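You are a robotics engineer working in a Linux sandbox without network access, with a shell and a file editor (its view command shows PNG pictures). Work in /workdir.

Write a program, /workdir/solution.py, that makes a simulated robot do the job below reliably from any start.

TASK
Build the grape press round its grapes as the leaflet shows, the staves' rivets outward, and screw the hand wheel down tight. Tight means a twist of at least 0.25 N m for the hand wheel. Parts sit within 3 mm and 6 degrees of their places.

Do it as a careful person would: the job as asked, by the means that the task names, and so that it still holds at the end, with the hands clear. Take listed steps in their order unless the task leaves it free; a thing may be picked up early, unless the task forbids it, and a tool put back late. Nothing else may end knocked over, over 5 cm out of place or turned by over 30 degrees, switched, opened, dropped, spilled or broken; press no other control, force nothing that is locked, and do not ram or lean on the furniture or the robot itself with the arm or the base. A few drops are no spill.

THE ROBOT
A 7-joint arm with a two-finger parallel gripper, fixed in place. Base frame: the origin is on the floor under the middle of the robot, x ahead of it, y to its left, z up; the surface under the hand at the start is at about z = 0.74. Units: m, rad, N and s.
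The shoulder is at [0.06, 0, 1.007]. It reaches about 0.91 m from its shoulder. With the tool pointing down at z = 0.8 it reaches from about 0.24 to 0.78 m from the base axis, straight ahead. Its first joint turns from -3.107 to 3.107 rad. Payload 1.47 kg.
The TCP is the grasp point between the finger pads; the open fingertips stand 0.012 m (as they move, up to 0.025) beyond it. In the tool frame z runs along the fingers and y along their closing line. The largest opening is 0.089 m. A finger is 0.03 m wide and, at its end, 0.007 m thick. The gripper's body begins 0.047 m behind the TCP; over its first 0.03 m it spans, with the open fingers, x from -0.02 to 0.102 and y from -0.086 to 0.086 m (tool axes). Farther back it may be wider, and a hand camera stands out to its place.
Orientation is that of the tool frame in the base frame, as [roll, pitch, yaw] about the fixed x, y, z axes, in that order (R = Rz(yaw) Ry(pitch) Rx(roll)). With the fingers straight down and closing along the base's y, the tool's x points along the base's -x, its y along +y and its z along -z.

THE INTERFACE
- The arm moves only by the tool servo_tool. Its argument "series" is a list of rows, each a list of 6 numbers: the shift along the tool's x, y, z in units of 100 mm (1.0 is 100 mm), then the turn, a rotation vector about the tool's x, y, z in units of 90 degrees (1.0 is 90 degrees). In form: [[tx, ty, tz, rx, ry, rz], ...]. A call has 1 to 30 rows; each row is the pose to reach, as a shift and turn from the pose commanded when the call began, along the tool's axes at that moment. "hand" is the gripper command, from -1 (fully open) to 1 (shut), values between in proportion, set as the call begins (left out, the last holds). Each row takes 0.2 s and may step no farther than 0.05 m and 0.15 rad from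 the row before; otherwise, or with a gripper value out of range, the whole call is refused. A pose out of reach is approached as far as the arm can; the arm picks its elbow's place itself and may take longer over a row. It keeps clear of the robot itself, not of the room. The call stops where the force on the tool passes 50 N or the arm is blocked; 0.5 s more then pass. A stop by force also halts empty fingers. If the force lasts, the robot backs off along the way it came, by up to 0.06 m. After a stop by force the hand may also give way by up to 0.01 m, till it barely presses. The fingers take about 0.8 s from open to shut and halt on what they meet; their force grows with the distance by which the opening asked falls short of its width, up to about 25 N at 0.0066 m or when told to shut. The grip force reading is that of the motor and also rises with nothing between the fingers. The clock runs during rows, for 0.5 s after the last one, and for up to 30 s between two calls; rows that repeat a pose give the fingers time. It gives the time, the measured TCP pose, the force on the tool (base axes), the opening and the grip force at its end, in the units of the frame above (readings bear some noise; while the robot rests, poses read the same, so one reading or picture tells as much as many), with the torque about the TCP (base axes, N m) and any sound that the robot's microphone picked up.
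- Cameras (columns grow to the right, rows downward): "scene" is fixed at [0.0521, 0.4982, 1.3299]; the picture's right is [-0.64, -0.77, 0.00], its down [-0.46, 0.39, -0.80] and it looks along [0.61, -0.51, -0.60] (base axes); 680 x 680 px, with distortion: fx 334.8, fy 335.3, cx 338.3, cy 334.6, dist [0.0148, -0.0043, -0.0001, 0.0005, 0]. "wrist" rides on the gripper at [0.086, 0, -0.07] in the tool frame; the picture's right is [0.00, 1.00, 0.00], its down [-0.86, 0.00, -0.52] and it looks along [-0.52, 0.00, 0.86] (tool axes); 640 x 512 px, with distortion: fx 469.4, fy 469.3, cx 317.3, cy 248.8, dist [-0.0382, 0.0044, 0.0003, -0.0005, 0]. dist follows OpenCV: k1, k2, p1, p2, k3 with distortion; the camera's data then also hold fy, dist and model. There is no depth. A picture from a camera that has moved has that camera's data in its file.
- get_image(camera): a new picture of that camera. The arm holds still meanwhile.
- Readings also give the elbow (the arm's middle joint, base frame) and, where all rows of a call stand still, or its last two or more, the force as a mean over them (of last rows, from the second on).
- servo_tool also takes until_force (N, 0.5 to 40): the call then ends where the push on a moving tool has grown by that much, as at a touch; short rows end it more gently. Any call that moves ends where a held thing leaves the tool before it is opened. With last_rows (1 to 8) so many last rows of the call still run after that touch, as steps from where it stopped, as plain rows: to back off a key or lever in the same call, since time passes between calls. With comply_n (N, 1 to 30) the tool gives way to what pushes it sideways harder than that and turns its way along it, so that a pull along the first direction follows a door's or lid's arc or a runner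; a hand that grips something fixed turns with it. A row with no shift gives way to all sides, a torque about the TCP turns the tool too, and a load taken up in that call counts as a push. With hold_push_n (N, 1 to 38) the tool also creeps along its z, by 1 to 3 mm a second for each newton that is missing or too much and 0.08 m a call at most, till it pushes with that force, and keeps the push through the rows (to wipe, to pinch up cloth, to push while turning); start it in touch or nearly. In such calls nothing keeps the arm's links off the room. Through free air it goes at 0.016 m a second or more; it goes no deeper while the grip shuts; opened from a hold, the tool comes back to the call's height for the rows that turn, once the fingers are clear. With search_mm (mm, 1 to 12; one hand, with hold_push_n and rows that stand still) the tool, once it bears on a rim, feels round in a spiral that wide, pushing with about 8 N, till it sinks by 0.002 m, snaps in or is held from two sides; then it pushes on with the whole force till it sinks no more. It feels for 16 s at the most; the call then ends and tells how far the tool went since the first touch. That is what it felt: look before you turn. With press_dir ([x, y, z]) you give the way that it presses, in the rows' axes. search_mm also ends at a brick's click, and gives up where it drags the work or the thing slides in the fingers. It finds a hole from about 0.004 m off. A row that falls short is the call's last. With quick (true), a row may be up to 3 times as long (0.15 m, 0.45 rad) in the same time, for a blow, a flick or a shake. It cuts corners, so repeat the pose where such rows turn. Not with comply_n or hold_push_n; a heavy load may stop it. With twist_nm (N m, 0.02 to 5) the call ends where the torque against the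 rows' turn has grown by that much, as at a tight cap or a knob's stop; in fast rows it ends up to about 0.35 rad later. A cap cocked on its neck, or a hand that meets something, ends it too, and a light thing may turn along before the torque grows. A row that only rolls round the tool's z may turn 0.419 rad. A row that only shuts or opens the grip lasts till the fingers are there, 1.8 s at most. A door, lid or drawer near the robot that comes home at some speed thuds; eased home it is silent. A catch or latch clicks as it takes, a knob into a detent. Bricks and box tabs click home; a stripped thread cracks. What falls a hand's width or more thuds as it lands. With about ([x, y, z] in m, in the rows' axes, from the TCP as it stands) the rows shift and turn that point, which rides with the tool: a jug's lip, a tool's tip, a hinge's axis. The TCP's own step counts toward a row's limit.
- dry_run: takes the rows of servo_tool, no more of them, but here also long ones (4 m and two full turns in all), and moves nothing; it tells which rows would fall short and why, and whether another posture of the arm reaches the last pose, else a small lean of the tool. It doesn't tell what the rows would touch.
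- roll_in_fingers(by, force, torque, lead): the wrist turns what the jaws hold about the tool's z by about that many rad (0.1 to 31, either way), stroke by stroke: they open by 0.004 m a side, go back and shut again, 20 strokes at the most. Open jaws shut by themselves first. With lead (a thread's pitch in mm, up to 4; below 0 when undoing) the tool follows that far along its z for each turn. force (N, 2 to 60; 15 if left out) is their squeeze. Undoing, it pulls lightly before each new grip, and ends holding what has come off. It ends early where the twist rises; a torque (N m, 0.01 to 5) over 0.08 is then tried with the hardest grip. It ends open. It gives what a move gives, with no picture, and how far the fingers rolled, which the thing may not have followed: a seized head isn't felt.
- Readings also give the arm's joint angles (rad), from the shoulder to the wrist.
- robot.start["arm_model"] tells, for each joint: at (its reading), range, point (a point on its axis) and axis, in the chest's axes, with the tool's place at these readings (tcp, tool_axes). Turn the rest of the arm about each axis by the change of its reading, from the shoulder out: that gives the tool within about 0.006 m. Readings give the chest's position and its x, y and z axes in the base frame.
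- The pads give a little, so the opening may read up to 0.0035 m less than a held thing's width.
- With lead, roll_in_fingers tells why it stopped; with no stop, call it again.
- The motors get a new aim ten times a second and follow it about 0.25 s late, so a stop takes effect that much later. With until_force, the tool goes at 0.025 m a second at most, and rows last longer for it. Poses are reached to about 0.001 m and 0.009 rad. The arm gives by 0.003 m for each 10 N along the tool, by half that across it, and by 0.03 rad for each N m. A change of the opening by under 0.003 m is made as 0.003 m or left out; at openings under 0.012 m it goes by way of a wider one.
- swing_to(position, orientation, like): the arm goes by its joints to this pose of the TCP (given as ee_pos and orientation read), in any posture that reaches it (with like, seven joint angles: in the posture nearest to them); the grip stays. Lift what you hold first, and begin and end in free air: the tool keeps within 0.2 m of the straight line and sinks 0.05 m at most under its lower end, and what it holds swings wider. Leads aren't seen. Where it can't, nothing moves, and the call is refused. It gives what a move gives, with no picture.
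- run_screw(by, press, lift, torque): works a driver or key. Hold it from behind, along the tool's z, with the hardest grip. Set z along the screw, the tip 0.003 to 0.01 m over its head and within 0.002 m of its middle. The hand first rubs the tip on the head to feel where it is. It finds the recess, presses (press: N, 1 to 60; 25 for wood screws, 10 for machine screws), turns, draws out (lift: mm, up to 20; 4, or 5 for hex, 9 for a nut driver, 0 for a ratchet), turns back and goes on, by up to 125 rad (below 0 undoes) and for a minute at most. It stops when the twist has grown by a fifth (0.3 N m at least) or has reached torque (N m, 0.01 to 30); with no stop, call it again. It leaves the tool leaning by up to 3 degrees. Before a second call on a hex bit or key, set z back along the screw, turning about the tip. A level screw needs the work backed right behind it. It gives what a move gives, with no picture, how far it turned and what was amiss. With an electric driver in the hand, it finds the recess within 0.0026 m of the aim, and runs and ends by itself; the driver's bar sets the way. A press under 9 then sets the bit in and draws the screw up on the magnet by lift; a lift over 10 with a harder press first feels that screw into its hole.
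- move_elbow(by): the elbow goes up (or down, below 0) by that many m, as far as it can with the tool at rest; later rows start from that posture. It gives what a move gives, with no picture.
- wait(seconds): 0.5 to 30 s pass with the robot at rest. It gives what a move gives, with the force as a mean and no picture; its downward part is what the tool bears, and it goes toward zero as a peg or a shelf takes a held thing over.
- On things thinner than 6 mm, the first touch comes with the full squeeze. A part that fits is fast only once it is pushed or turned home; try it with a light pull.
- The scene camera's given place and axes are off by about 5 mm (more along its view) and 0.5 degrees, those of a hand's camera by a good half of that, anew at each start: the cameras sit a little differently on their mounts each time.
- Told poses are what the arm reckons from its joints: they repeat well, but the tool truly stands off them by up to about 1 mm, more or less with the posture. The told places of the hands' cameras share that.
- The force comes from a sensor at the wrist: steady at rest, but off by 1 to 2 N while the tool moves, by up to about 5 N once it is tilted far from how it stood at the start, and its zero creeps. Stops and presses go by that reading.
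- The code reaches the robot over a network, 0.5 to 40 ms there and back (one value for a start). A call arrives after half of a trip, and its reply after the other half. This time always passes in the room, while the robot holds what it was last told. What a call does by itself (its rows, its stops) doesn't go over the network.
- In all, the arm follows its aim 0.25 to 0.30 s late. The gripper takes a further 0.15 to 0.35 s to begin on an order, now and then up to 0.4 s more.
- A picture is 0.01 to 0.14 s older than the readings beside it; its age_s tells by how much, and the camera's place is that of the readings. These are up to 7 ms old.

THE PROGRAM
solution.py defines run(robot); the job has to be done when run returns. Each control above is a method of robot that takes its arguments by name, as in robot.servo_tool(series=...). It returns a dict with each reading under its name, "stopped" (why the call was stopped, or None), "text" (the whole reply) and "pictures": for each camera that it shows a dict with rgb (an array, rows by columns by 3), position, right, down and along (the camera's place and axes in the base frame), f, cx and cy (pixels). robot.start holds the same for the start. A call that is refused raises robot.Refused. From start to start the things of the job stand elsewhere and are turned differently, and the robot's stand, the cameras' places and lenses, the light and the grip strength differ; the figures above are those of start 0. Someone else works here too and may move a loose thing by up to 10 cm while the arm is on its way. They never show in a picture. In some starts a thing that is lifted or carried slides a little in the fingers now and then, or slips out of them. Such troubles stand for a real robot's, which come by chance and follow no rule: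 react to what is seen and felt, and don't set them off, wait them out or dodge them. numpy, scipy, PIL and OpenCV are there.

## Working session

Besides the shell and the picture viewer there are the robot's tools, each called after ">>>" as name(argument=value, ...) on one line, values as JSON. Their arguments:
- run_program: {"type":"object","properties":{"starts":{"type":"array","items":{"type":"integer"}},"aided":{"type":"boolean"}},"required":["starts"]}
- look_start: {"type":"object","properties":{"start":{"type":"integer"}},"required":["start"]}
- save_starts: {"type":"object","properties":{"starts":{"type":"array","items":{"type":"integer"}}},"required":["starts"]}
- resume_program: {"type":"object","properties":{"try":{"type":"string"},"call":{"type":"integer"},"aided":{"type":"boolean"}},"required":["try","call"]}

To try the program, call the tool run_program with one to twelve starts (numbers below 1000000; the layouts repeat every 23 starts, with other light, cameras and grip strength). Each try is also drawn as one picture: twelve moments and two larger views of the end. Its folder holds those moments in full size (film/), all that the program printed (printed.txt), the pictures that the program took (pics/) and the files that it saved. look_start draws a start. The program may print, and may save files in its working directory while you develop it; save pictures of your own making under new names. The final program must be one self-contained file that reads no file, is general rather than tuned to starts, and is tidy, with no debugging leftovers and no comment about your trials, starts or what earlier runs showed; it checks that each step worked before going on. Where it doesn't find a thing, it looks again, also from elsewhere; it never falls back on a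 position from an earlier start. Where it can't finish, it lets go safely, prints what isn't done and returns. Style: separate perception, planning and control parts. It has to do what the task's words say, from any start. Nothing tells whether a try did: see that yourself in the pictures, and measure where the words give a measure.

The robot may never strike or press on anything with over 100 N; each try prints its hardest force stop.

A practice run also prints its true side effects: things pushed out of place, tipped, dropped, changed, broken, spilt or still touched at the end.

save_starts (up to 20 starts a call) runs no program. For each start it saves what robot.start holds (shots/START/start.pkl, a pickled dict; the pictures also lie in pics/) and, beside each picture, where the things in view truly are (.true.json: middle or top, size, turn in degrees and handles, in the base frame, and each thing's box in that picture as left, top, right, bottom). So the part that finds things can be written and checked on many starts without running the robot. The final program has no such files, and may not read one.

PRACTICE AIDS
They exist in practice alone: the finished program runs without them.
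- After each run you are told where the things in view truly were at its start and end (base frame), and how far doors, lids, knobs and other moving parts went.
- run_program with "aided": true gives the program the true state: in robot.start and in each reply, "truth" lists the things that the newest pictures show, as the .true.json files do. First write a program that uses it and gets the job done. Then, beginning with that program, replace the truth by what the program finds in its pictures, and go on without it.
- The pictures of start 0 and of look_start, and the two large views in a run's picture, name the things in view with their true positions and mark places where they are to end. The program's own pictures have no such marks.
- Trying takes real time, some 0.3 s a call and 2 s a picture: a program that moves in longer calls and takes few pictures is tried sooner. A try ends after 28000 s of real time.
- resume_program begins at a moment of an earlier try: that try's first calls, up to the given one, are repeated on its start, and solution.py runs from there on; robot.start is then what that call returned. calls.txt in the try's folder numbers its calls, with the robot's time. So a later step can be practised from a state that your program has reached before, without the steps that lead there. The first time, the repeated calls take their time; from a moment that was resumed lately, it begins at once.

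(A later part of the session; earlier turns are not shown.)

```bash
cd /workdir && cat src/c_*
```

```text
# ======================================================================================
# Perception: pictures
# ======================================================================================

# Each colour as ranges of hue (degrees), saturation and log brightness against the bare table.
COLOURS = {
    "purple": ((14, 60), (0.15, 9), (-9, 9)),
    "red": ((-18, 12), (0.25, 9), (-9, 9)),
    "dark wood": ((-45, -20), (0.13, 0.47), (-9, 0.1)),
    "oak": ((-62, -41), (0.22, 9), (-9, 9)),
    "pale wood": ((-66, -42), (0.18, 0.62), (-9, 9)),
    "brass": ((-100, -66), (0.2, 9), (-9, 9)),
    "ivory": ((-999, 999), (-1, 0.2), (-0.7, 9)),
    "print": ((-999, 999), (0.16, 9), (-9, 9)),
}
LOOKS_LIKE = {"oak": "pale wood", "pale wood": "oak"}


def within(values, limits, softness):
    """1 well inside the limits, 0 well outside, a ramp between."""
    return np.clip(np.minimum(values - limits[0], limits[1] - values) / softness + 0.5, 0, 1)


def table_colour(pictures):
    """The colour of the bare table, which fills most of the pictures."""
    pixels = np.vstack([cv2.resize(picture["rgb"], (80, 64), interpolation=cv2.INTER_AREA)[:38]
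                        for picture in pictures]).reshape(-1, 3).astype(float)
    colour = np.median(pixels, axis=0)
    for _ in range(3):
        casts = np.ptp(np.log((pixels + 5) / (colour + 5)), axis=1)
        colour = np.median(pixels[casts <= np.median(casts)], axis=0)
    return colour


def fill_hull(image, pixels, value):
    hull = cv2.convexHull(np.round(np.clip(pixels, -2000, 2000) * 8).astype(np.int32))
    cv2.fillConvexPoly(image, hull, value, shift=3)


class View:
    """A picture of the wrist camera, free of distortion and colour cast."""

    def __init__(self, picture, white, mount, tool, opening):
        self.lens = np.array([[picture["f"], 0, picture["cx"]],
                              [0, picture["fy"], picture["cy"]], [0, 0, 1.0]])
        axes = np.column_stack([picture["right"], picture["down"], picture["along"]])
        self.told = Pose(picture["position"], turn(turn_vector(axes)))
        self.camera = self.told * mount
        self.tool = tool
        self.fingers = finger_shape(round(opening / MM))
        self.size = np.array(picture["rgb"].shape[1::-1])
        maps = cv2.initUndistortRectifyMap(self.lens, np.array(picture["dist"], float), None,
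                                           self.lens, tuple(self.size.tolist()), cv2.CV_32FC1)
        rgb = (picture["rgb"] / white).astype(np.float32)
        self.rgb = cv2.remap(rgb, *maps, cv2.INTER_CUBIC, borderMode=cv2.BORDER_REPLICATE)
        self.burnt = self.rgb[..., 0] * white[0] > 246      # where the red is cut off
        self.shares = {}

    @cached_property
    def tones(self):
        """Hue, saturation and log brightness of each pixel."""
        red, green, blue = cv2.split(np.log(cv2.GaussianBlur(self.rgb, (0, 0), 1).clip(0) + 0.03))
        return (np.degrees(np.arctan2(blue - green, red - green)),
                np.hypot(blue - green, red - green), green)

    @cached_property
    def contrast(self):
        """Brightness and two colour differences, for finding edges."""
        mixing = np.array([[0.3, 0.6, 0.1], [1.5, -1.5, 0], [0, -1.5, 1.5]], np.float32)
        return cv2.GaussianBlur(self.rgb @ mixing.T, (0, 0), 0.6)

    def share(self, colour):
        """How well each pixel matches the colour, from 0 to 1."""
        if colour not in self.shares:
            hue, saturation, brightness = self.tones
            if colour in ("pale wood", "oak"):
                hue = np.where(self.burnt, np.maximum(hue, -54), hue)
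            ramps = map(within, (hue, saturation, brightness), COLOURS[colour], (8, 0.08, 0.3))
            self.shares[colour] = np.prod(list(ramps), axis=0).astype(np.float32)
        return self.shares[colour]

    def project(self, points, camera=None):
        seen = (camera or self.camera).inverse()(points) @ self.lens.T
        return seen[:, :2] / np.maximum(seen[:, 2:], 5 * MM)

    def frames(self, points, border=4):
        pixels = self.project(points)
        return np.all((pixels > border) & (pixels < self.size - border), axis=1)

    def shows(self, points, things):
        """Which points lie in the picture, with neither a finger nor a thing before them."""
        shown = self.frames(points)
        for shape, pose, margin in [(self.fingers, self.tool, 0.3 * MM)] + [
                (thing.shape, thing.pose, -0.4 * MM) for thing in things]:
            local = pose.inverse()
            shown[shown] = ~shape.hides(local(points[shown]), local(self.camera.p), margin)
        return shown

    def sample(self, image, points):
        return cv2.remap(image, np.float32(self.project(points)[None]), None, cv2.INTER_LINEAR)[0]

    def uncovered(self, things, colours=None):
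        """1 where the picture shows neither the fingers nor a part of the things in those colours."""
        mask = np.ones(self.size[::-1], np.uint8)
        for shape, pose in [(self.fingers, self.tool)] + [(t.shape, t.pose) for t in things]:
            for solid in shape.solids_in(colours):
                fill_hull(mask, self.project(pose(solid.corners)), 0)
        return cv2.erode(mask, np.ones((5, 5), np.uint8)).astype(np.float32)

    def depths(self, things, colours=None):
        """How far away the things, or their parts in those colours, are at each pixel."""
        depths = np.full(self.size[::-1] // 2, 9.0, np.float32)
        for thing in things:
            points = thing.pose(thing.shape.surface(3 * MM, colours))
            points = points[self.frames(points, 0)]
            columns, rows = (self.project(points) / 2).astype(int).T
            np.minimum.at(depths, (rows, columns), np.linalg.norm(points - self.camera.p, axis=1))
        depths = cv2.morphologyEx(depths, cv2.MORPH_OPEN, np.ones((5, 5), np.uint8))
        return cv2.resize(depths, tuple(self.size.tolist()), interpolation=cv2.INTER_NEAREST)

    def unexplained(self, colour, things):
        """How well each pixel matches the colour, where none of the things shows that colour."""
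        colours = (colour, LOOKS_LIKE.get(colour))
        screened = np.uint8(self.depths(things, colours) > self.depths(things) + 12 * MM)
        screened = cv2.erode(screened, np.ones((9, 9), np.uint8)) * self.uncovered([])
        return self.share(colour) * np.maximum(self.uncovered(things, colours), screened)

    def from_above(self, image, corner, cell, size):
        """The image laid on the level plane through corner; columns run along x, rows along y."""
        plane = np.column_stack([(cell, 0, 0), (0, cell, 0), corner - self.camera.p])
        return cv2.warpPerspective(image, self.lens @ self.camera.R.T @ plane, tuple(size),
                                   flags=cv2.INTER_LINEAR | cv2.WARP_INVERSE_MAP)


# ======================================================================================
# Perception: finding a thing by its coloured silhouette
# ======================================================================================

class Finder:
    """Looks for things in some views, leaving out what the known things cover."""

    def __init__(self, views, known):
        self.views = views
        self.masks = [view.uncovered(known) for view in views]

    def near(self, kind, guess, reach, swings):
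        """The best score and pose within reach of a guess, turned by one of the swings."""
        shape, middle = kind.shape, guess(kind.shape.middle)
        cell = max(1.5 * MM, shape.radius / 45, reach / 25)
        steps = int(reach / cell)
        poses = [nudged(guess, middle, (0, 0, 0, 0, 0, swing)) for swing in swings]
        agreement, sight = np.stack([self.votes(view, mask, kind, poses, middle, cell, steps)
                                     for view, mask in zip(self.views, self.masks)], axis=1)
        scores = agreement.sum(axis=0) / (sight.sum(axis=0) + 0.05)
        scores *= np.clip(sight.max(axis=0) / 0.7, 0, 1)
        best, row, column = np.unravel_index(scores.argmax(), scores.shape)
        shift = np.array([column - steps, row - steps, 0]) * cell
        return float(scores.max()), poses[best].shifted(shift)

    @staticmethod
    def votes(view, mask, kind, poses, middle, cell, steps):
        """For each pose and shift: the colours' agreement, and the share that is in sight."""
        eye, solids = view.camera.p, kind.shape.solids
        rays = np.array([pose(kind.shape.corners) for pose in poses]) - eye
        votes = np.zeros((2, len(poses), 2 * steps + 1, 2 * steps + 1), np.float32)
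        if rays[..., 2].max() > -0.03 or not view.frames(middle[None], -60)[0]:
            return votes
        shadows = (eye + rays * ((middle[2] - eye[2]) / rays[..., 2:]))[..., :2]
        low = shadows.min(axis=(0, 1)) - 4 * cell
        size = ((shadows.max(axis=(0, 1)) - low) / cell).astype(int) + 5
        patch = (np.r_[low - steps * cell, middle[2]], cell, (size + 2 * steps).tolist())
        sight = view.from_above(mask, *patch)
        signs = {colour: view.from_above(view.share(colour), *patch) * 2 * sight - sight
                 for colour in kind.colours}
        cuts = np.cumsum([len(solid.corners) for solid in solids])
        for k, shadow in enumerate((shadows - low) / cell):
            labels = np.zeros(size[::-1], np.uint8)
            for solid, corners in zip(solids, np.split(shadow, cuts)):
                fill_hull(labels, corners, (kind.colours + [solid.colour]).index(solid.colour) + 1)
            for label, colour in enumerate(kind.colours, 1):
                inside = (labels == label).astype(np.float32)
                around = cv2.dilate(inside, np.ones((7, 7), np.uint8)) - inside
                inside, around = inside / (inside.sum() + 1), around / (around.sum() + 1)
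                votes[0, k] += cv2.matchTemplate(signs[colour], inside - around, cv2.TM_CCORR)
                votes[1, k] += cv2.matchTemplate(sight, inside + around, cv2.TM_CCORR)
        return votes / (2 * len(kind.colours))

    def coloured_spots(self, kind, tile):
        """The middles of those tiles of the table that show something of the kind's colour."""
        corner, cell = np.array([0.15, -0.85, TABLE + kind.shape.middle[2]]), 5 * MM
        patch = (corner, cell, (170, 340))
        colour, sight = np.sum([[view.from_above(view.share(kind.colours[-1]) * mask, *patch),
                                 view.from_above(mask, *patch)]
                                for view, mask in zip(self.views, self.masks)], axis=0)
        stride = round(tile / cell)
        area = cv2.boxFilter(np.float32(colour > 0.6 * sight + 0.1), -1, (stride, stride),
                             normalize=False) * cell ** 2
        area = cv2.dilate(area, np.ones((round(kind.shape.radius / cell),) * 2, np.uint8))
        return [corner + np.array([column, row, 0]) * stride * cell
                for row, column in np.argwhere(area[::stride, ::stride] > (14 * MM) ** 2)]

    def anywhere(self, kind, yaws=None, tile=0.12):
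        """Scores and poses, best first, of such things as stand somewhere on the table."""
        if yaws is None:
            yaws = np.arange(0, 2 * np.pi / kind.folds - 0.01, np.pi / 12)
        rough = [self.near(kind, Pose((*(spot - kind.shape.middle)[:2], TABLE)), tile * 0.6, yaws)
                 for spot in self.coloured_spots(kind, tile)]
        return distinct(kind, [self.near(kind, pose, 20 * MM, np.linspace(-0.2, 0.2, 9))
                               for _, pose in distinct(kind, rough)[:4]])


def distinct(kind, finds):
    """The finds, best first, without the poorer ones at the same place."""
    kept = []
    for score, pose in sorted(finds, key=lambda find: -find[0]):
        if all(np.linalg.norm(pose(kind.shape.middle) - other(kind.shape.middle))
               > kind.shape.radius / 2 for _, other in kept):
            kept.append((score, pose))
    return kept


# ======================================================================================
# Perception: fitting a thing's edges
# ======================================================================================

@dataclass
class Matches:
    """Where a picture shows some of a shape's edge points."""
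    pixels: np.ndarray
    normals: np.ndarray
    weights: np.ndarray
    due: np.ndarray           # which of the edges ought to show


def match_edges(view, camera, shape, pose, index, reach):
    """Looks across each edge, up to reach pixels either way, for a step that fits it."""
    points, along, face_a, face_b = (shape.edges[index] @ pose.R.T).transpose(1, 0, 2)
    points = points + pose.p
    sight = unit(camera.p - points)
    facing_a, facing_b = np.sum(face_a * sight, axis=1), np.sum(face_b * sight, axis=1)
    crease = np.minimum(facing_a, facing_b) > 0
    a_first = np.where(crease, face_a[:, 2] > face_b[:, 2], facing_a > facing_b)[:, None]
    outward = np.where(a_first, 1, -1) * (face_b - face_a)
    pixels = view.project(points, camera)
    tangents = unit(view.project(points + along * 1e-4, camera) - pixels)
    normals = tangents[:, ::-1] * (1, -1)
    beyond = np.where(a_first, face_a, face_b)
    outward = outward - beyond * np.sum(outward * beyond, axis=1, keepdims=True)
    normals *= np.sign(np.sum(normals * (view.project(points + outward * 1e-4, camera) - pixels),
                              axis=1, keepdims=True))
    offsets = np.arange(-reach - 2.5, reach + 2.6, 0.5)
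    lines = pixels[:, None] + offsets[:, None] * normals[:, None]

    def profile(image):
        return np.mean([cv2.remap(image, np.float32(lines + side * tangents[:, None]), None,
                                  cv2.INTER_LINEAR) for side in (-1.5, 0, 1.5)], axis=0)

    share = np.zeros(lines.shape[:2])
    for colour in set(shape.edge_colours[index]):
        chosen = shape.edge_colours[index] == colour
        share[chosen] = profile(view.share(colour))[chosen]
    contrast = profile(view.contrast)
    change = contrast[:, 5:-3] - contrast[:, 3:-5]
    strength = np.linalg.norm(change, axis=2)
    inner, outer = share[:, :-10], share[:, 10:]
    sharp = (np.abs(face_a[:, 2] - face_b[:, 2]) > 0.5)[:, None]
    fitting = np.where(crease[:, None], sharp * (change[:, 1:-1, 0] < 0) * (0.5 + outer / 2),
                       1 - 0.85 * outer) * inner
    before, at, after = strength[:, :-2], strength[:, 1:-1], strength[:, 2:]
    offsets = offsets[5:-5]
    merit = fitting * np.sqrt(at) * (at >= after) * (at > before)
    best = np.arange(len(index)), np.argmax(merit * np.exp(-(offsets / reach) ** 2 / 2), axis=1)
    bend = np.minimum(before[best] - 2 * at[best] + after[best], -1e-6)
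    found = offsets[best[1]] + np.clip((before[best] - after[best]) / bend / 4, -0.5, 0.5)
    seen = np.maximum(facing_a, facing_b) > 0.05
    weights = np.clip(merit[best] / 0.3 - 0.15, 0, 1) * seen
    return Matches(pixels + normals * found[:, None], normals, weights, seen & (~crease | sharp[:, 0]))


def fit_edges(views, kind, others, model, spreads, reaches):
    """Fits the parameters of model(x) -> (thing's pose, correction of the camera).

    They start at 0 with the given spreads. Returns them and the share of edges that fit."""
    shape, x = kind.shape, np.zeros(len(spreads))
    first = Thing(kind, model(x)[0])
    indices = [np.flatnonzero(view.shows(first.pose(shape.edges[:, 0]), others + [first]))
               for view in views]
    shown = [(view, index) for view, index in zip(views, indices) if len(index)]
    if not shown:
        return x, 0.0

    def misses(x):
        pose, correction = model(x)
        return np.concatenate([
            np.sum((view.project(pose(shape.edges[index, 0]), view.camera * correction)
                    - match.pixels) * match.normals, axis=1)
            for (view, index), match in zip(shown, matches)])

    for reach in reaches:
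        pose, correction = model(x)
        matches = [match_edges(view, view.camera * correction, shape, pose, index, reach)
                   for view, index in shown]
        weights = np.concatenate([match.weights for match in matches])
        miss = misses(x)
        slopes = np.column_stack([(misses(x + step) - miss) / 0.01
                                  for step in np.diag(spreads) * 0.01])
        start, scaled = x / spreads, x / spreads
        for _ in range(6):
            rest = miss + slopes @ (scaled - start)
            trust = 0.25 * weights / (1 + (rest / max(0.7, reach / 4)) ** 2)
            scaled = scaled - np.linalg.solve(slopes.T * trust @ slopes + np.eye(len(x)),
                                              slopes.T @ (trust * rest) + scaled)
        x = scaled * spreads
    right = (weights > 0) & (np.abs(misses(x)) < 1.2)
    return x, float(right.sum() / (sum(match.due.sum() for match in matches) + 5))


def refine(views, thing, others, spread=(5 * MM, 5 * MM, 0, 0, 0, 0.1), reaches=(8, 5, 3, 2)):
    """The thing's pose by its edges, and how well they fit."""
    def model(x):
        return nudged(thing.pose, thing.middle, x), Pose()

    x, fit = fit_edges(views, thing.kind, others, model, np.array(spread) + 1e-9, reaches)
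    return model(x)[0], fit


def seat_pose(views, thing, others):
    """The pose of a part that lies flat, at or a little beside where it ought to, and the fit."""
    def fitted(x, y, yaw):
        start = Thing(thing.kind, nudged(thing.pose, thing.middle, (x, y, 0, 0, 0, yaw)))
        return refine(views, start, others, (3 * MM, 3 * MM, 0, 0, 0, 0.05), (14, 10, 6, 4, 2, 2))

    pose, fit = fitted(0, 0, 0)
    if fit > 0.65:
        return pose, fit
    shifts = (0, -8 * MM, 8 * MM)
    rival = max((fitted(*start) for start in product(shifts, shifts, (0, -0.3, 0.3))),
                key=lambda find: find[1])
    return rival if rival[1] > fit + 0.12 else (pose, fit)


class Silhouette:
    """Weighs poses of a thing near a spot: by the area (m2) of its outline that shows a colour
    which no known thing explains, less the area that shows another colour."""

    def __init__(self, views, known, kind, spot):
        self.views, self.shape, self.votes = views, kind.shape, []
        for view in views:
            colour, distance = kind.colours[0], np.linalg.norm(spot - view.camera.p)
            lit = within(view.tones[2], (-1.15, 9), 0.4)
            votes = view.unexplained(colour, known) - (1 - view.share(colour)) * lit
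            votes *= view.uncovered([]) * (view.depths(known) > distance)
            self.votes.append(votes * (distance / view.lens[0, 0]) ** 2 / len(views))

    def score(self, pose):
        total = 0.0
        for view, votes in zip(self.views, self.votes):
            mask = np.zeros(votes.shape, np.uint8)
            for solid in self.shape.solids:
                fill_hull(mask, view.project(pose(solid.corners)), 1)
            total += cv2.mean(votes, mask)[0] * cv2.countNonZero(mask)
        return total

    def best(self, finds, favours):
        """Of some poses and their edges' fits, the best by both measures and by its favour."""
        scores = np.array([self.score(pose) for pose, _ in finds])
        area, ample = max(scores.max(), (10 * MM) ** 2), (22 * MM) ** 2
        merits = (np.array([fit for _, fit in finds]) + 2 * scores / area) * min(area / ample, 1)
        return finds[np.argmax(merits + favours)]


def hold_seen(view, grip, others):
    """The tool in the frame of the thing that it holds.

    The thing may have slid down between the pads or swung about their closing line, and a
    stave may face the other way."""
    kind, expected = grip.thing.kind, grip.hold.inverse()
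    pads, down = UP * (fingertip(grip.width) - 10 * MM), -UP @ view.tool.R
    outline = Silhouette([view], others, kind, view.tool(pads))

    def slid(slide, swing):
        return nudged(expected, pads, np.r_[down * slide, 0, swing, 0])

    def best_swing(slide):
        return max(np.arange(-grip.play, grip.play, 0.025), key=lambda swing: outline.score(
            view.tool * slid(slide, swing)) - abs(swing) * (5 * MM) ** 2)

    def fitted(start, slack=1):
        spreads = np.array([0.6 * MM, 0.4 * MM, 0.5 * MM * slack, 0.01, 0.012 * slack, 0.012])
        x, fit = fit_edges([view], kind, [], lambda x: (view.tool * nudged(start, pads, x), Pose()),
                           spreads, (10, 6, 4, 3, 2))
        return view.tool * nudged(start, pads, x), fit

    finds = [fitted(expected)] + [fitted(slid(slide, swing), 3) for slide in np.arange(-6, 20, 2) * MM
                                  for swing in (0, best_swing(slide))]
    if kind is STAVE:
        finds.append(fitted(nudged(expected, pads, np.r_[0, 0, 0, expected.R[:, 2] * np.pi])))
    return outline.best(finds, 0.15 * (np.arange(len(finds)) == 0))[0].inverse() * view.tool


def colour_seen(views, thing, others):
    """How much of the thing shows its colour, in the view that shows least of it."""
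    points, shares = thing.pose(thing.shape.core), [1.0]
    for view in views:
        shown = points[view.shows(points, others)]
        if len(shown) > len(points) / 10:
            shares.append(view.sample(view.share(thing.kind.colours[0]), shown).mean())
    return float(min(shares))


def calibrate(views, press, others):
    """The press's pose and the camera's true seat, from views all round the press."""
    def model(x):
        return press.pose * Pose.flat(x[0], x[1], 0, x[2]), Pose.twist(x[3:])

    spreads = np.array([10 * MM, 10 * MM, 0.1] + [3 * MM] * 3 + [0.01] * 3)
    x, fit = fit_edges(views, press.kind, others, model, spreads, (14, 10, 7, 5, 3, 2, 2))
    return *model(x), fit


# ======================================================================================
# Perception: small marks that tell which way round a thing stands
# ======================================================================================

def spout_and_feet_seen(views, pose):
    """How red it is where a press at this pose has its spout and its feet."""
    foot = level(rectangle(104, 114, -8, 8), 5)
    marks = [foot @ turn(UP * k * 2 * np.pi / 3) for k in range(3)]
    marks.append(np.array([(-120, 0, 30), (-124, 0, 30), (-128, 0, 30)]))
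    cover, total = [Thing(PRESS, pose.raised(-6 * MM))], 0.0
    for mark in marks:
        points = pose(mark * MM)
        reds = np.concatenate([view.sample(view.share("red"), points)[view.shows(points, cover)]
                               for view in views])
        total += reds.sum() / (len(reds) + 1)
    return total


def rivets_seen(views, staves, others):
    """Over 0 where the staves' rivets show as grey spots, under 0 where they ought to but don't."""
    total = weight = 0.0
    for view in views:
        for stave in staves:
            points = stave.pose(np.array([(7, 0, 69), (7, -8, 69), (7, 8, 69)]) * MM)
            facing = unit(view.camera.p - points[0]) @ stave.pose.R[:, 0]
            if facing > 0.2 and view.shows(points, others + staves).all():
                rivet, *wood = view.sample(view.tones[1], points)
                total += facing * (min(wood) - rivet - 0.04)
                weight += facing
    return total / (weight + 0.2)


# ======================================================================================
# Perception: finding a thing that lies anyhow
# ======================================================================================

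class Carving:
    """A box of cells over the table; a cell counts where all views show a colour that no known
    thing explains, and counts against where a view sees through it."""

    HEIGHT = 0.21

    def __init__(self, views, known, kind, centre, reach, cell):
        self.views, self.known, self.kind, self.cell = views, known, kind, cell
        self.low = np.array([centre[0] - reach, centre[1] - reach, TABLE - cell / 2])
        size = (np.array([2 * reach, 2 * reach, self.HEIGHT]) / cell).astype(int)
        self.points = self.low + np.indices(size).reshape(3, -1).T * cell
        votes, sight = np.sum([self.votes(view, kind.colours[0]) for view in views], axis=0)
        self.field = np.where(sight > 0, votes / (sight + 1.5), -0.3).reshape(size)
        if kind is HOOP:                      # its wall is hardly thicker than a cell
            self.field = ndimage.grey_dilation(self.field, size=3)
        self.field[:, :, 0] = -2

    def votes(self, view, colour):
        votes = view.unexplained(colour, self.known) - 2 * (1 - view.share(colour))
        depths = view.depths(self.known) * view.uncovered([])
        pixels = view.project(self.points).round().astype(int).clip(0, view.size - 1).T[::-1]
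        shown = view.frames(self.points) & (np.linalg.norm(self.points - view.camera.p, axis=1)
                                            < depths[tuple(pixels)] + 2 * MM)
        return np.array([votes[tuple(pixels)] * shown, shown])

    def bright_spots(self):
        """The spots with most of the colour, the brightest first."""
        blurred = ndimage.gaussian_filter(self.field.clip(0), 10 * MM / self.cell).ravel()
        for _ in range(3):
            spot = self.points[blurred.argmax()]
            if blurred.max() > 0.01:
                yield spot
            blurred[np.linalg.norm(self.points - spot, axis=1) < 90 * MM] = 0

    def scores(self, middles, axes):
        core = self.kind.shape.core[:120] - self.kind.shape.middle
        cells = (middles[:, None] + core @ axes.transpose(0, 2, 1) - self.low) / self.cell
        values = ndimage.map_coordinates(self.field, cells.reshape(-1, 3).T, order=1, cval=-2)
        return values.reshape(len(middles), -1).mean(axis=1) - (middles[:, 2] - TABLE) / 2

    def rough_poses(self, count=20000, kept=40, trials=30):
        """Poses that fill the counting cells, best first, by random search."""
        shape, random = self.kind.shape, np.random.default_rng(0)
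        chances = self.field.clip(0).ravel() ** 2 + 1e-12
        seeds = random.choice(self.points, count, p=chances / chances.sum())
        faces = Rotation.create_group("O")[random.integers(24, size=count)]
        axes = (turn(random.normal(size=(count, 3)) * random.choice([0.05, 0.5], (count, 1)))
                @ turn(np.outer(random.uniform(0, 2 * np.pi, count), UP)) @ faces.as_matrix())
        middles = seeds - np.einsum("nij,nj->ni", axes, random.choice(shape.core - shape.middle, count))
        best = np.argsort(-self.scores(middles, axes))[:kept]
        middles, axes = middles[best], axes[best]
        for stride in np.geomspace(12 * MM, 1 * MM, 30):
            steps = random.normal(size=(kept, trials, 6)) * stride * (random.random((kept, trials, 6)) < 0.5)
            steps[:, 0] = 0
            middles = (middles[:, None] + steps[..., :3]).reshape(-1, 3)
            axes = turn(steps[..., 3:].reshape(-1, 3) * 1.5 / shape.radius) @ axes.repeat(trials, axis=0)
            scores = self.scores(middles, axes).reshape(kept, trials)
            best = np.arange(kept) * trials + scores.argmax(axis=1)
            middles, axes = middles[best], axes[best]
        return [Pose(middles[k] - axes[k] @ shape.middle, axes[k])
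                for k in np.argsort(-scores.max(axis=1))]

    def starting_poses(self):
        """The rough poses every way round; the best of them also as they would lie flat."""
        kind, starts = self.kind, []
        poses = self.rough_poses()
        quarter = np.eye(3)[kind.shape.half_size.argmax()] * np.pi / 2
        flat = [kind.settled(kind.rolled(poses[0], quarter * k)) for k in (0, 1)]
        for pose, turning in product(flat + poses, (0 * X, np.pi * X, np.pi * Y, np.pi * UP)):
            start = kind.right_side_up(kind.rolled(pose, turning))
            if not any(near(start, other, 6 * MM, 0.25) for other in starts):
                starts.append(start)
        return starts[:36]

    def could_rest(self, pose):
        """Whether a thing at that pose is over the table, and touches it or a known thing."""
        points = pose(self.kind.shape.surface(4 * MM))
        gaps = [thing.shape.distance(thing.pose.inverse()(points)).min() for thing in self.known
                if np.linalg.norm(thing.middle - points[0]) < thing.shape.radius + 0.2]
        height = points[:, 2].min() - TABLE
        return height > -5 * MM and min(height, *gaps, 1) < 6 * MM

    def best_pose(self):
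        """The pose that fits the pictures best, or None if even that fits poorly."""
        kind, views, known = self.kind, self.views, self.known

        def fitted(start):
            spread = (4 * MM, 4 * MM, 4 * MM, 0.15, 0.15, 0.15)
            return refine(views, Thing(kind, start), known, spread, (12, 8, 5, 3, 2, 2))

        finds = [find for find in map(fitted, self.starting_poses()) if self.could_rest(find[0])]
        if not finds:
            return None
        spot = max(finds, key=lambda find: find[1])[0](kind.shape.middle)
        outline = Silhouette(views, known, kind, spot)
        pose, fit = outline.best(finds, [0.25 * (pose.R[2, 2] > -0.8) for pose, _ in finds])
        if fit < 0.25 or outline.score(pose) < (10 * MM) ** 2:
            return None
        if kind is STAVE:
            other, _ = fitted(kind.rolled(pose, np.pi * UP))
            rivets = [rivets_seen(views, [Thing(kind, way)], known) for way in (pose, other)]
            pose = other if rivets[1] > rivets[0] + 0.02 else pose
        if near(kind.settled(pose), pose, 4 * MM, 0.06):
            pose, _ = refine(views, Thing(kind, kind.settled(pose)), known, reaches=(3, 2, 2))
        return pose
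```

```bash
cd /workdir && cat src/d_* src/f_*
```

```text
# ======================================================================================
# Planning: the arm's reach
# ======================================================================================

SHOULDER = np.array([0.06, 0.0, 0.0])
CAMERA_MOUNT = Pose((0.0863, 0.0, -0.0706),
                    np.column_stack([(0, 1, 0), (-0.856, 0, -0.517), (-0.517, 0, 0.856)]))


def tool_axes(bearing, pitch=0.0):
    """Fingers down, the camera on the side of bearing; pitch swings the fingers that way."""
    down = np.column_stack([heading(bearing), heading(bearing - np.pi / 2), -UP])
    return down @ turn((0, pitch, 0))


def azimuth(point):
    return float(np.arctan2(point[1] - SHOULDER[1], point[0] - SHOULDER[0]))


def to_polar(pose):
    """A tool pose as azimuth, radius, height, two leans and the wrist's roll."""
    angle = azimuth(pose.p)
    axes = turn(-UP * angle) @ pose.R
    lean = unit(np.cross(-UP, axes[:, 2])) * np.arccos(np.clip(-axes[2, 2], -1, 1))
    roll = Pose(R=turn(-lean) @ axes).yaw
    return np.array([angle, np.hypot(*(pose.p - SHOULDER)[:2]), pose.p[2], *lean[:2], roll])


def from_polar(polar):
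    angle, radius, height, lean_x, lean_y, roll = polar
    return Pose(SHOULDER + heading(angle) * radius + UP * height,
                turn(UP * angle) @ turn((lean_x, lean_y, 0)) @ tool_axes(roll))


def shares(rows, eased):
    """How much of a way is done after each row; eased, it starts and ends gently."""
    count = int(np.ceil(max(rows * (1.5 if eased else 1), 1)))
    done = np.arange(1, count + 1) / count
    return done * done * (3 - 2 * done) if eased else done


def straight(start, goal, step, eased=False):
    """Poses along a straight line, without the first."""
    rows = max(np.linalg.norm(goal.p - start.p) / step,
               np.linalg.norm(turn_vector(goal.R @ start.R.T)) / 0.13)
    return [between(start, goal, share) for share in shares(rows, eased)]


def arc(start, goal, step, eased=False):
    """Poses round the robot's axis, so that the wrist never rolls through its stop."""
    first, last = to_polar(start), to_polar(goal)
    change = last - first
    length = np.linalg.norm(change[:3] * (max(first[1], last[1]), 1, 1))
    swing = abs(change[0] + change[5]) + np.linalg.norm(change[3:5]) * (1 + abs(change[0]))
    return [from_polar(first + change * s)
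            for s in shares(max(length / step, swing / 0.135), eased)]


def lean_of(tool):
    return float(np.arccos(np.clip(-tool.R[2, 2], -1, 1)))


def roll_of(tool):
    return abs(to_polar(tool)[5])


class Kinematics:
    """The arm's joints, with the elbow kept up."""

    MOVING = [0, 1, 3, 4, 5, 6]
    SPARE_REACH = 4 * MM
    LARGEST_ROLL = 2.65
    LINK_RADIUS = 65 * MM

    def __init__(self, start):
        model = start["arm_model"]
        chest = Pose(start["chest position"], np.array(start["chest axes"]).T)
        self.zero = np.array(model["at"])
        self.points = chest(model["point"])
        self.axes = unit(np.array(model["axis"]) @ chest.R.T)
        self.tool = chest * Pose(model["tcp"], np.array(model["tool_axes"]).T)
        self.low, self.high = (np.array(model["range"]) + (0.1, -0.1)).T

    def forward(self, joints):
        """The tool's pose, and a point on each joint's axis with that axis."""
        link, points, axes = Pose(), [], []
        turns = turn(self.axes * (joints - self.zero)[:, None])
        for point, axis, rotation in zip(self.points, self.axes, turns):
            points.append(link(point))
            axes.append(link.R @ axis)
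            link = link * Pose(point - rotation @ point, rotation)
        return link * self.tool, np.array(points), np.array(axes)

    def links(self, joints):
        """Middles of balls that fill the wrist and the forearm."""
        tool, points, axes = self.forward(joints)
        wrist = tool([(0, 0, -0.17), (0, 0, -0.21), (0, 0, -0.25)])
        return np.vstack([wrist, points[5] - np.outer(np.arange(0, 0.3, 0.04), axes[4])])

    def solve(self, pose):
        """Joint angles that reach the pose with a little to spare, or None."""
        polar = to_polar(pose)
        if abs(polar[5]) > self.LARGEST_ROLL:
            return None
        goal = pose.shifted(heading(polar[0]) * self.SPARE_REACH)
        joints = np.array([polar[0], 0.3, 0.0, 1.5, 0.0, 1.0, -polar[5]])
        weights = np.array([1, 1, 1, 0.3, 0.3, 0.3])
        for _ in range(25):
            tool, points, axes = self.forward(joints)
            error = np.r_[goal.p - tool.p, turn_vector(goal.R @ tool.R.T)] * weights
            if np.linalg.norm(error) < 0.5 * MM:
                return joints
            jacobian = (np.hstack([np.cross(axes, tool.p - points), axes])[self.MOVING] * weights).T
            change = jacobian.T @ np.linalg.solve(jacobian @ jacobian.T + 1e-4 * np.eye(6), error)
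            joints[self.MOVING] += change * min(1.0, 0.4 / np.abs(change).max())
            joints = np.clip(joints, self.low, self.high)
        return None


# ======================================================================================
# Control: the arm
# ======================================================================================

class Setback(Exception):
    """A step didn't work; it may be tried again."""


class Impasse(Exception):
    """The job can't go on."""


@contextmanager
def noting_setbacks(subject):
    try:
        yield
    except Setback as setback:
        print(f"{subject}: {setback}")


class Arm:
    """Motions of the tool. `aim` is the commanded pose, kept in step with the readings."""

    def __init__(self, robot):
        self.robot = robot
        self.reading = robot.start
        self.aim = self.pose
        self.holding = False

    @property
    def pose(self):
        axes = Rotation.from_euler("xyz", self.reading["orientation"]).as_matrix()
        return Pose(self.reading["ee_pos"], axes)

    @property
    def opening(self):
        return self.reading["grip_width"]

    @property
    def twist(self):
        """The torque on the tool about the upright."""
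        return self.reading["ft_torque"][2]

    @property
    def elbow_astray(self):
        """Whether the elbow has drifted far to the side."""
        return abs(self.reading["joint angles"][2]) > 1.1

    def call(self, control, **arguments):
        """Runs one control and returns why it stopped, or None."""
        try:
            self.reading = getattr(self.robot, control)(**arguments)
        except self.robot.Refused as refusal:
            raise Setback(f"{control} was refused: {refusal}") from None
        stop, self.aim = self.reading["stopped"], self.pose
        if self.holding and ("left the tool" in (stop or "") or self.opening < 2 * MM):
            self.holding = False
            raise Setback("the part left the fingers")
        return stop

    def follow(self, poses, opening=None, **options):
        """Runs through the poses and returns why it stopped early, or None."""
        if opening is not None:
            options["hand"] = float(np.clip(1 - 2 * opening / FULL_OPENING, -1, 1))
        poses = list(poses)
        while poses:
            origin, rows = self.aim.inverse(), []
            while poses and len(rows) < 30:
                step = origin * poses[0]
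                swing = turn_vector(step.R)
                if rows and np.linalg.norm(swing) > 2.8:
                    break
                rows.append(np.r_[step.p * 10, swing / (np.pi / 2)].tolist())
                target = poses.pop(0)
            stop = self.call("servo_tool", series=rows, **options)
            if not stop and np.linalg.norm(self.pose.p - target.p) > 8 * MM:
                stop = "the pose wasn't reached"
            if stop:
                return stop
            self.aim = between(target, self.pose, min(1.0, 0.25 + np.linalg.norm(rows[-1]) / 1.5))
        return None

    def travel(self, poses, opening=None):
        """Runs through free air and comes to rest."""
        stop = self.follow(poses + poses[-1:], opening)
        if stop:
            raise Setback(stop)

    @property
    def stride(self):
        return (28 if self.holding else 46) * MM

    def move(self, goal, opening=None):
        self.travel(straight(self.aim, goal, self.stride, self.holding), opening)

    def sweep(self, goal, opening=None):
        self.travel(arc(self.aim, goal, self.stride, self.holding), opening)

    def touch(self, goal, force, detour=lambda pose: pose):
        """Moves until the force has grown that much; tells whether it did."""
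        way = [detour(pose) for pose in straight(self.aim, goal, 4.5 * MM)]
        return self.follow(way, until_force=force) is not None

    def settle(self, goal):
        """Takes out what is left of a small level error."""
        for _ in range(3):
            error = (goal.p - self.pose.p) * (1, 1, 0)
            if 0.5 * MM < np.linalg.norm(error) < 3 * MM:
                self.follow([self.aim.shifted(error)] * 2)

    def set_fingers(self, opening):
        self.holding = False
        self.follow([self.aim] * 3, opening)

    def swing(self, goal, joints):
        self.call("swing_to", position=goal.p.tolist(), like=joints.tolist(),
                  orientation=Rotation.from_matrix(goal.R).as_euler("xyz").tolist())

    def picture(self):
        return self.robot.get_image(camera="wrist")["pictures"]["wrist"]
```

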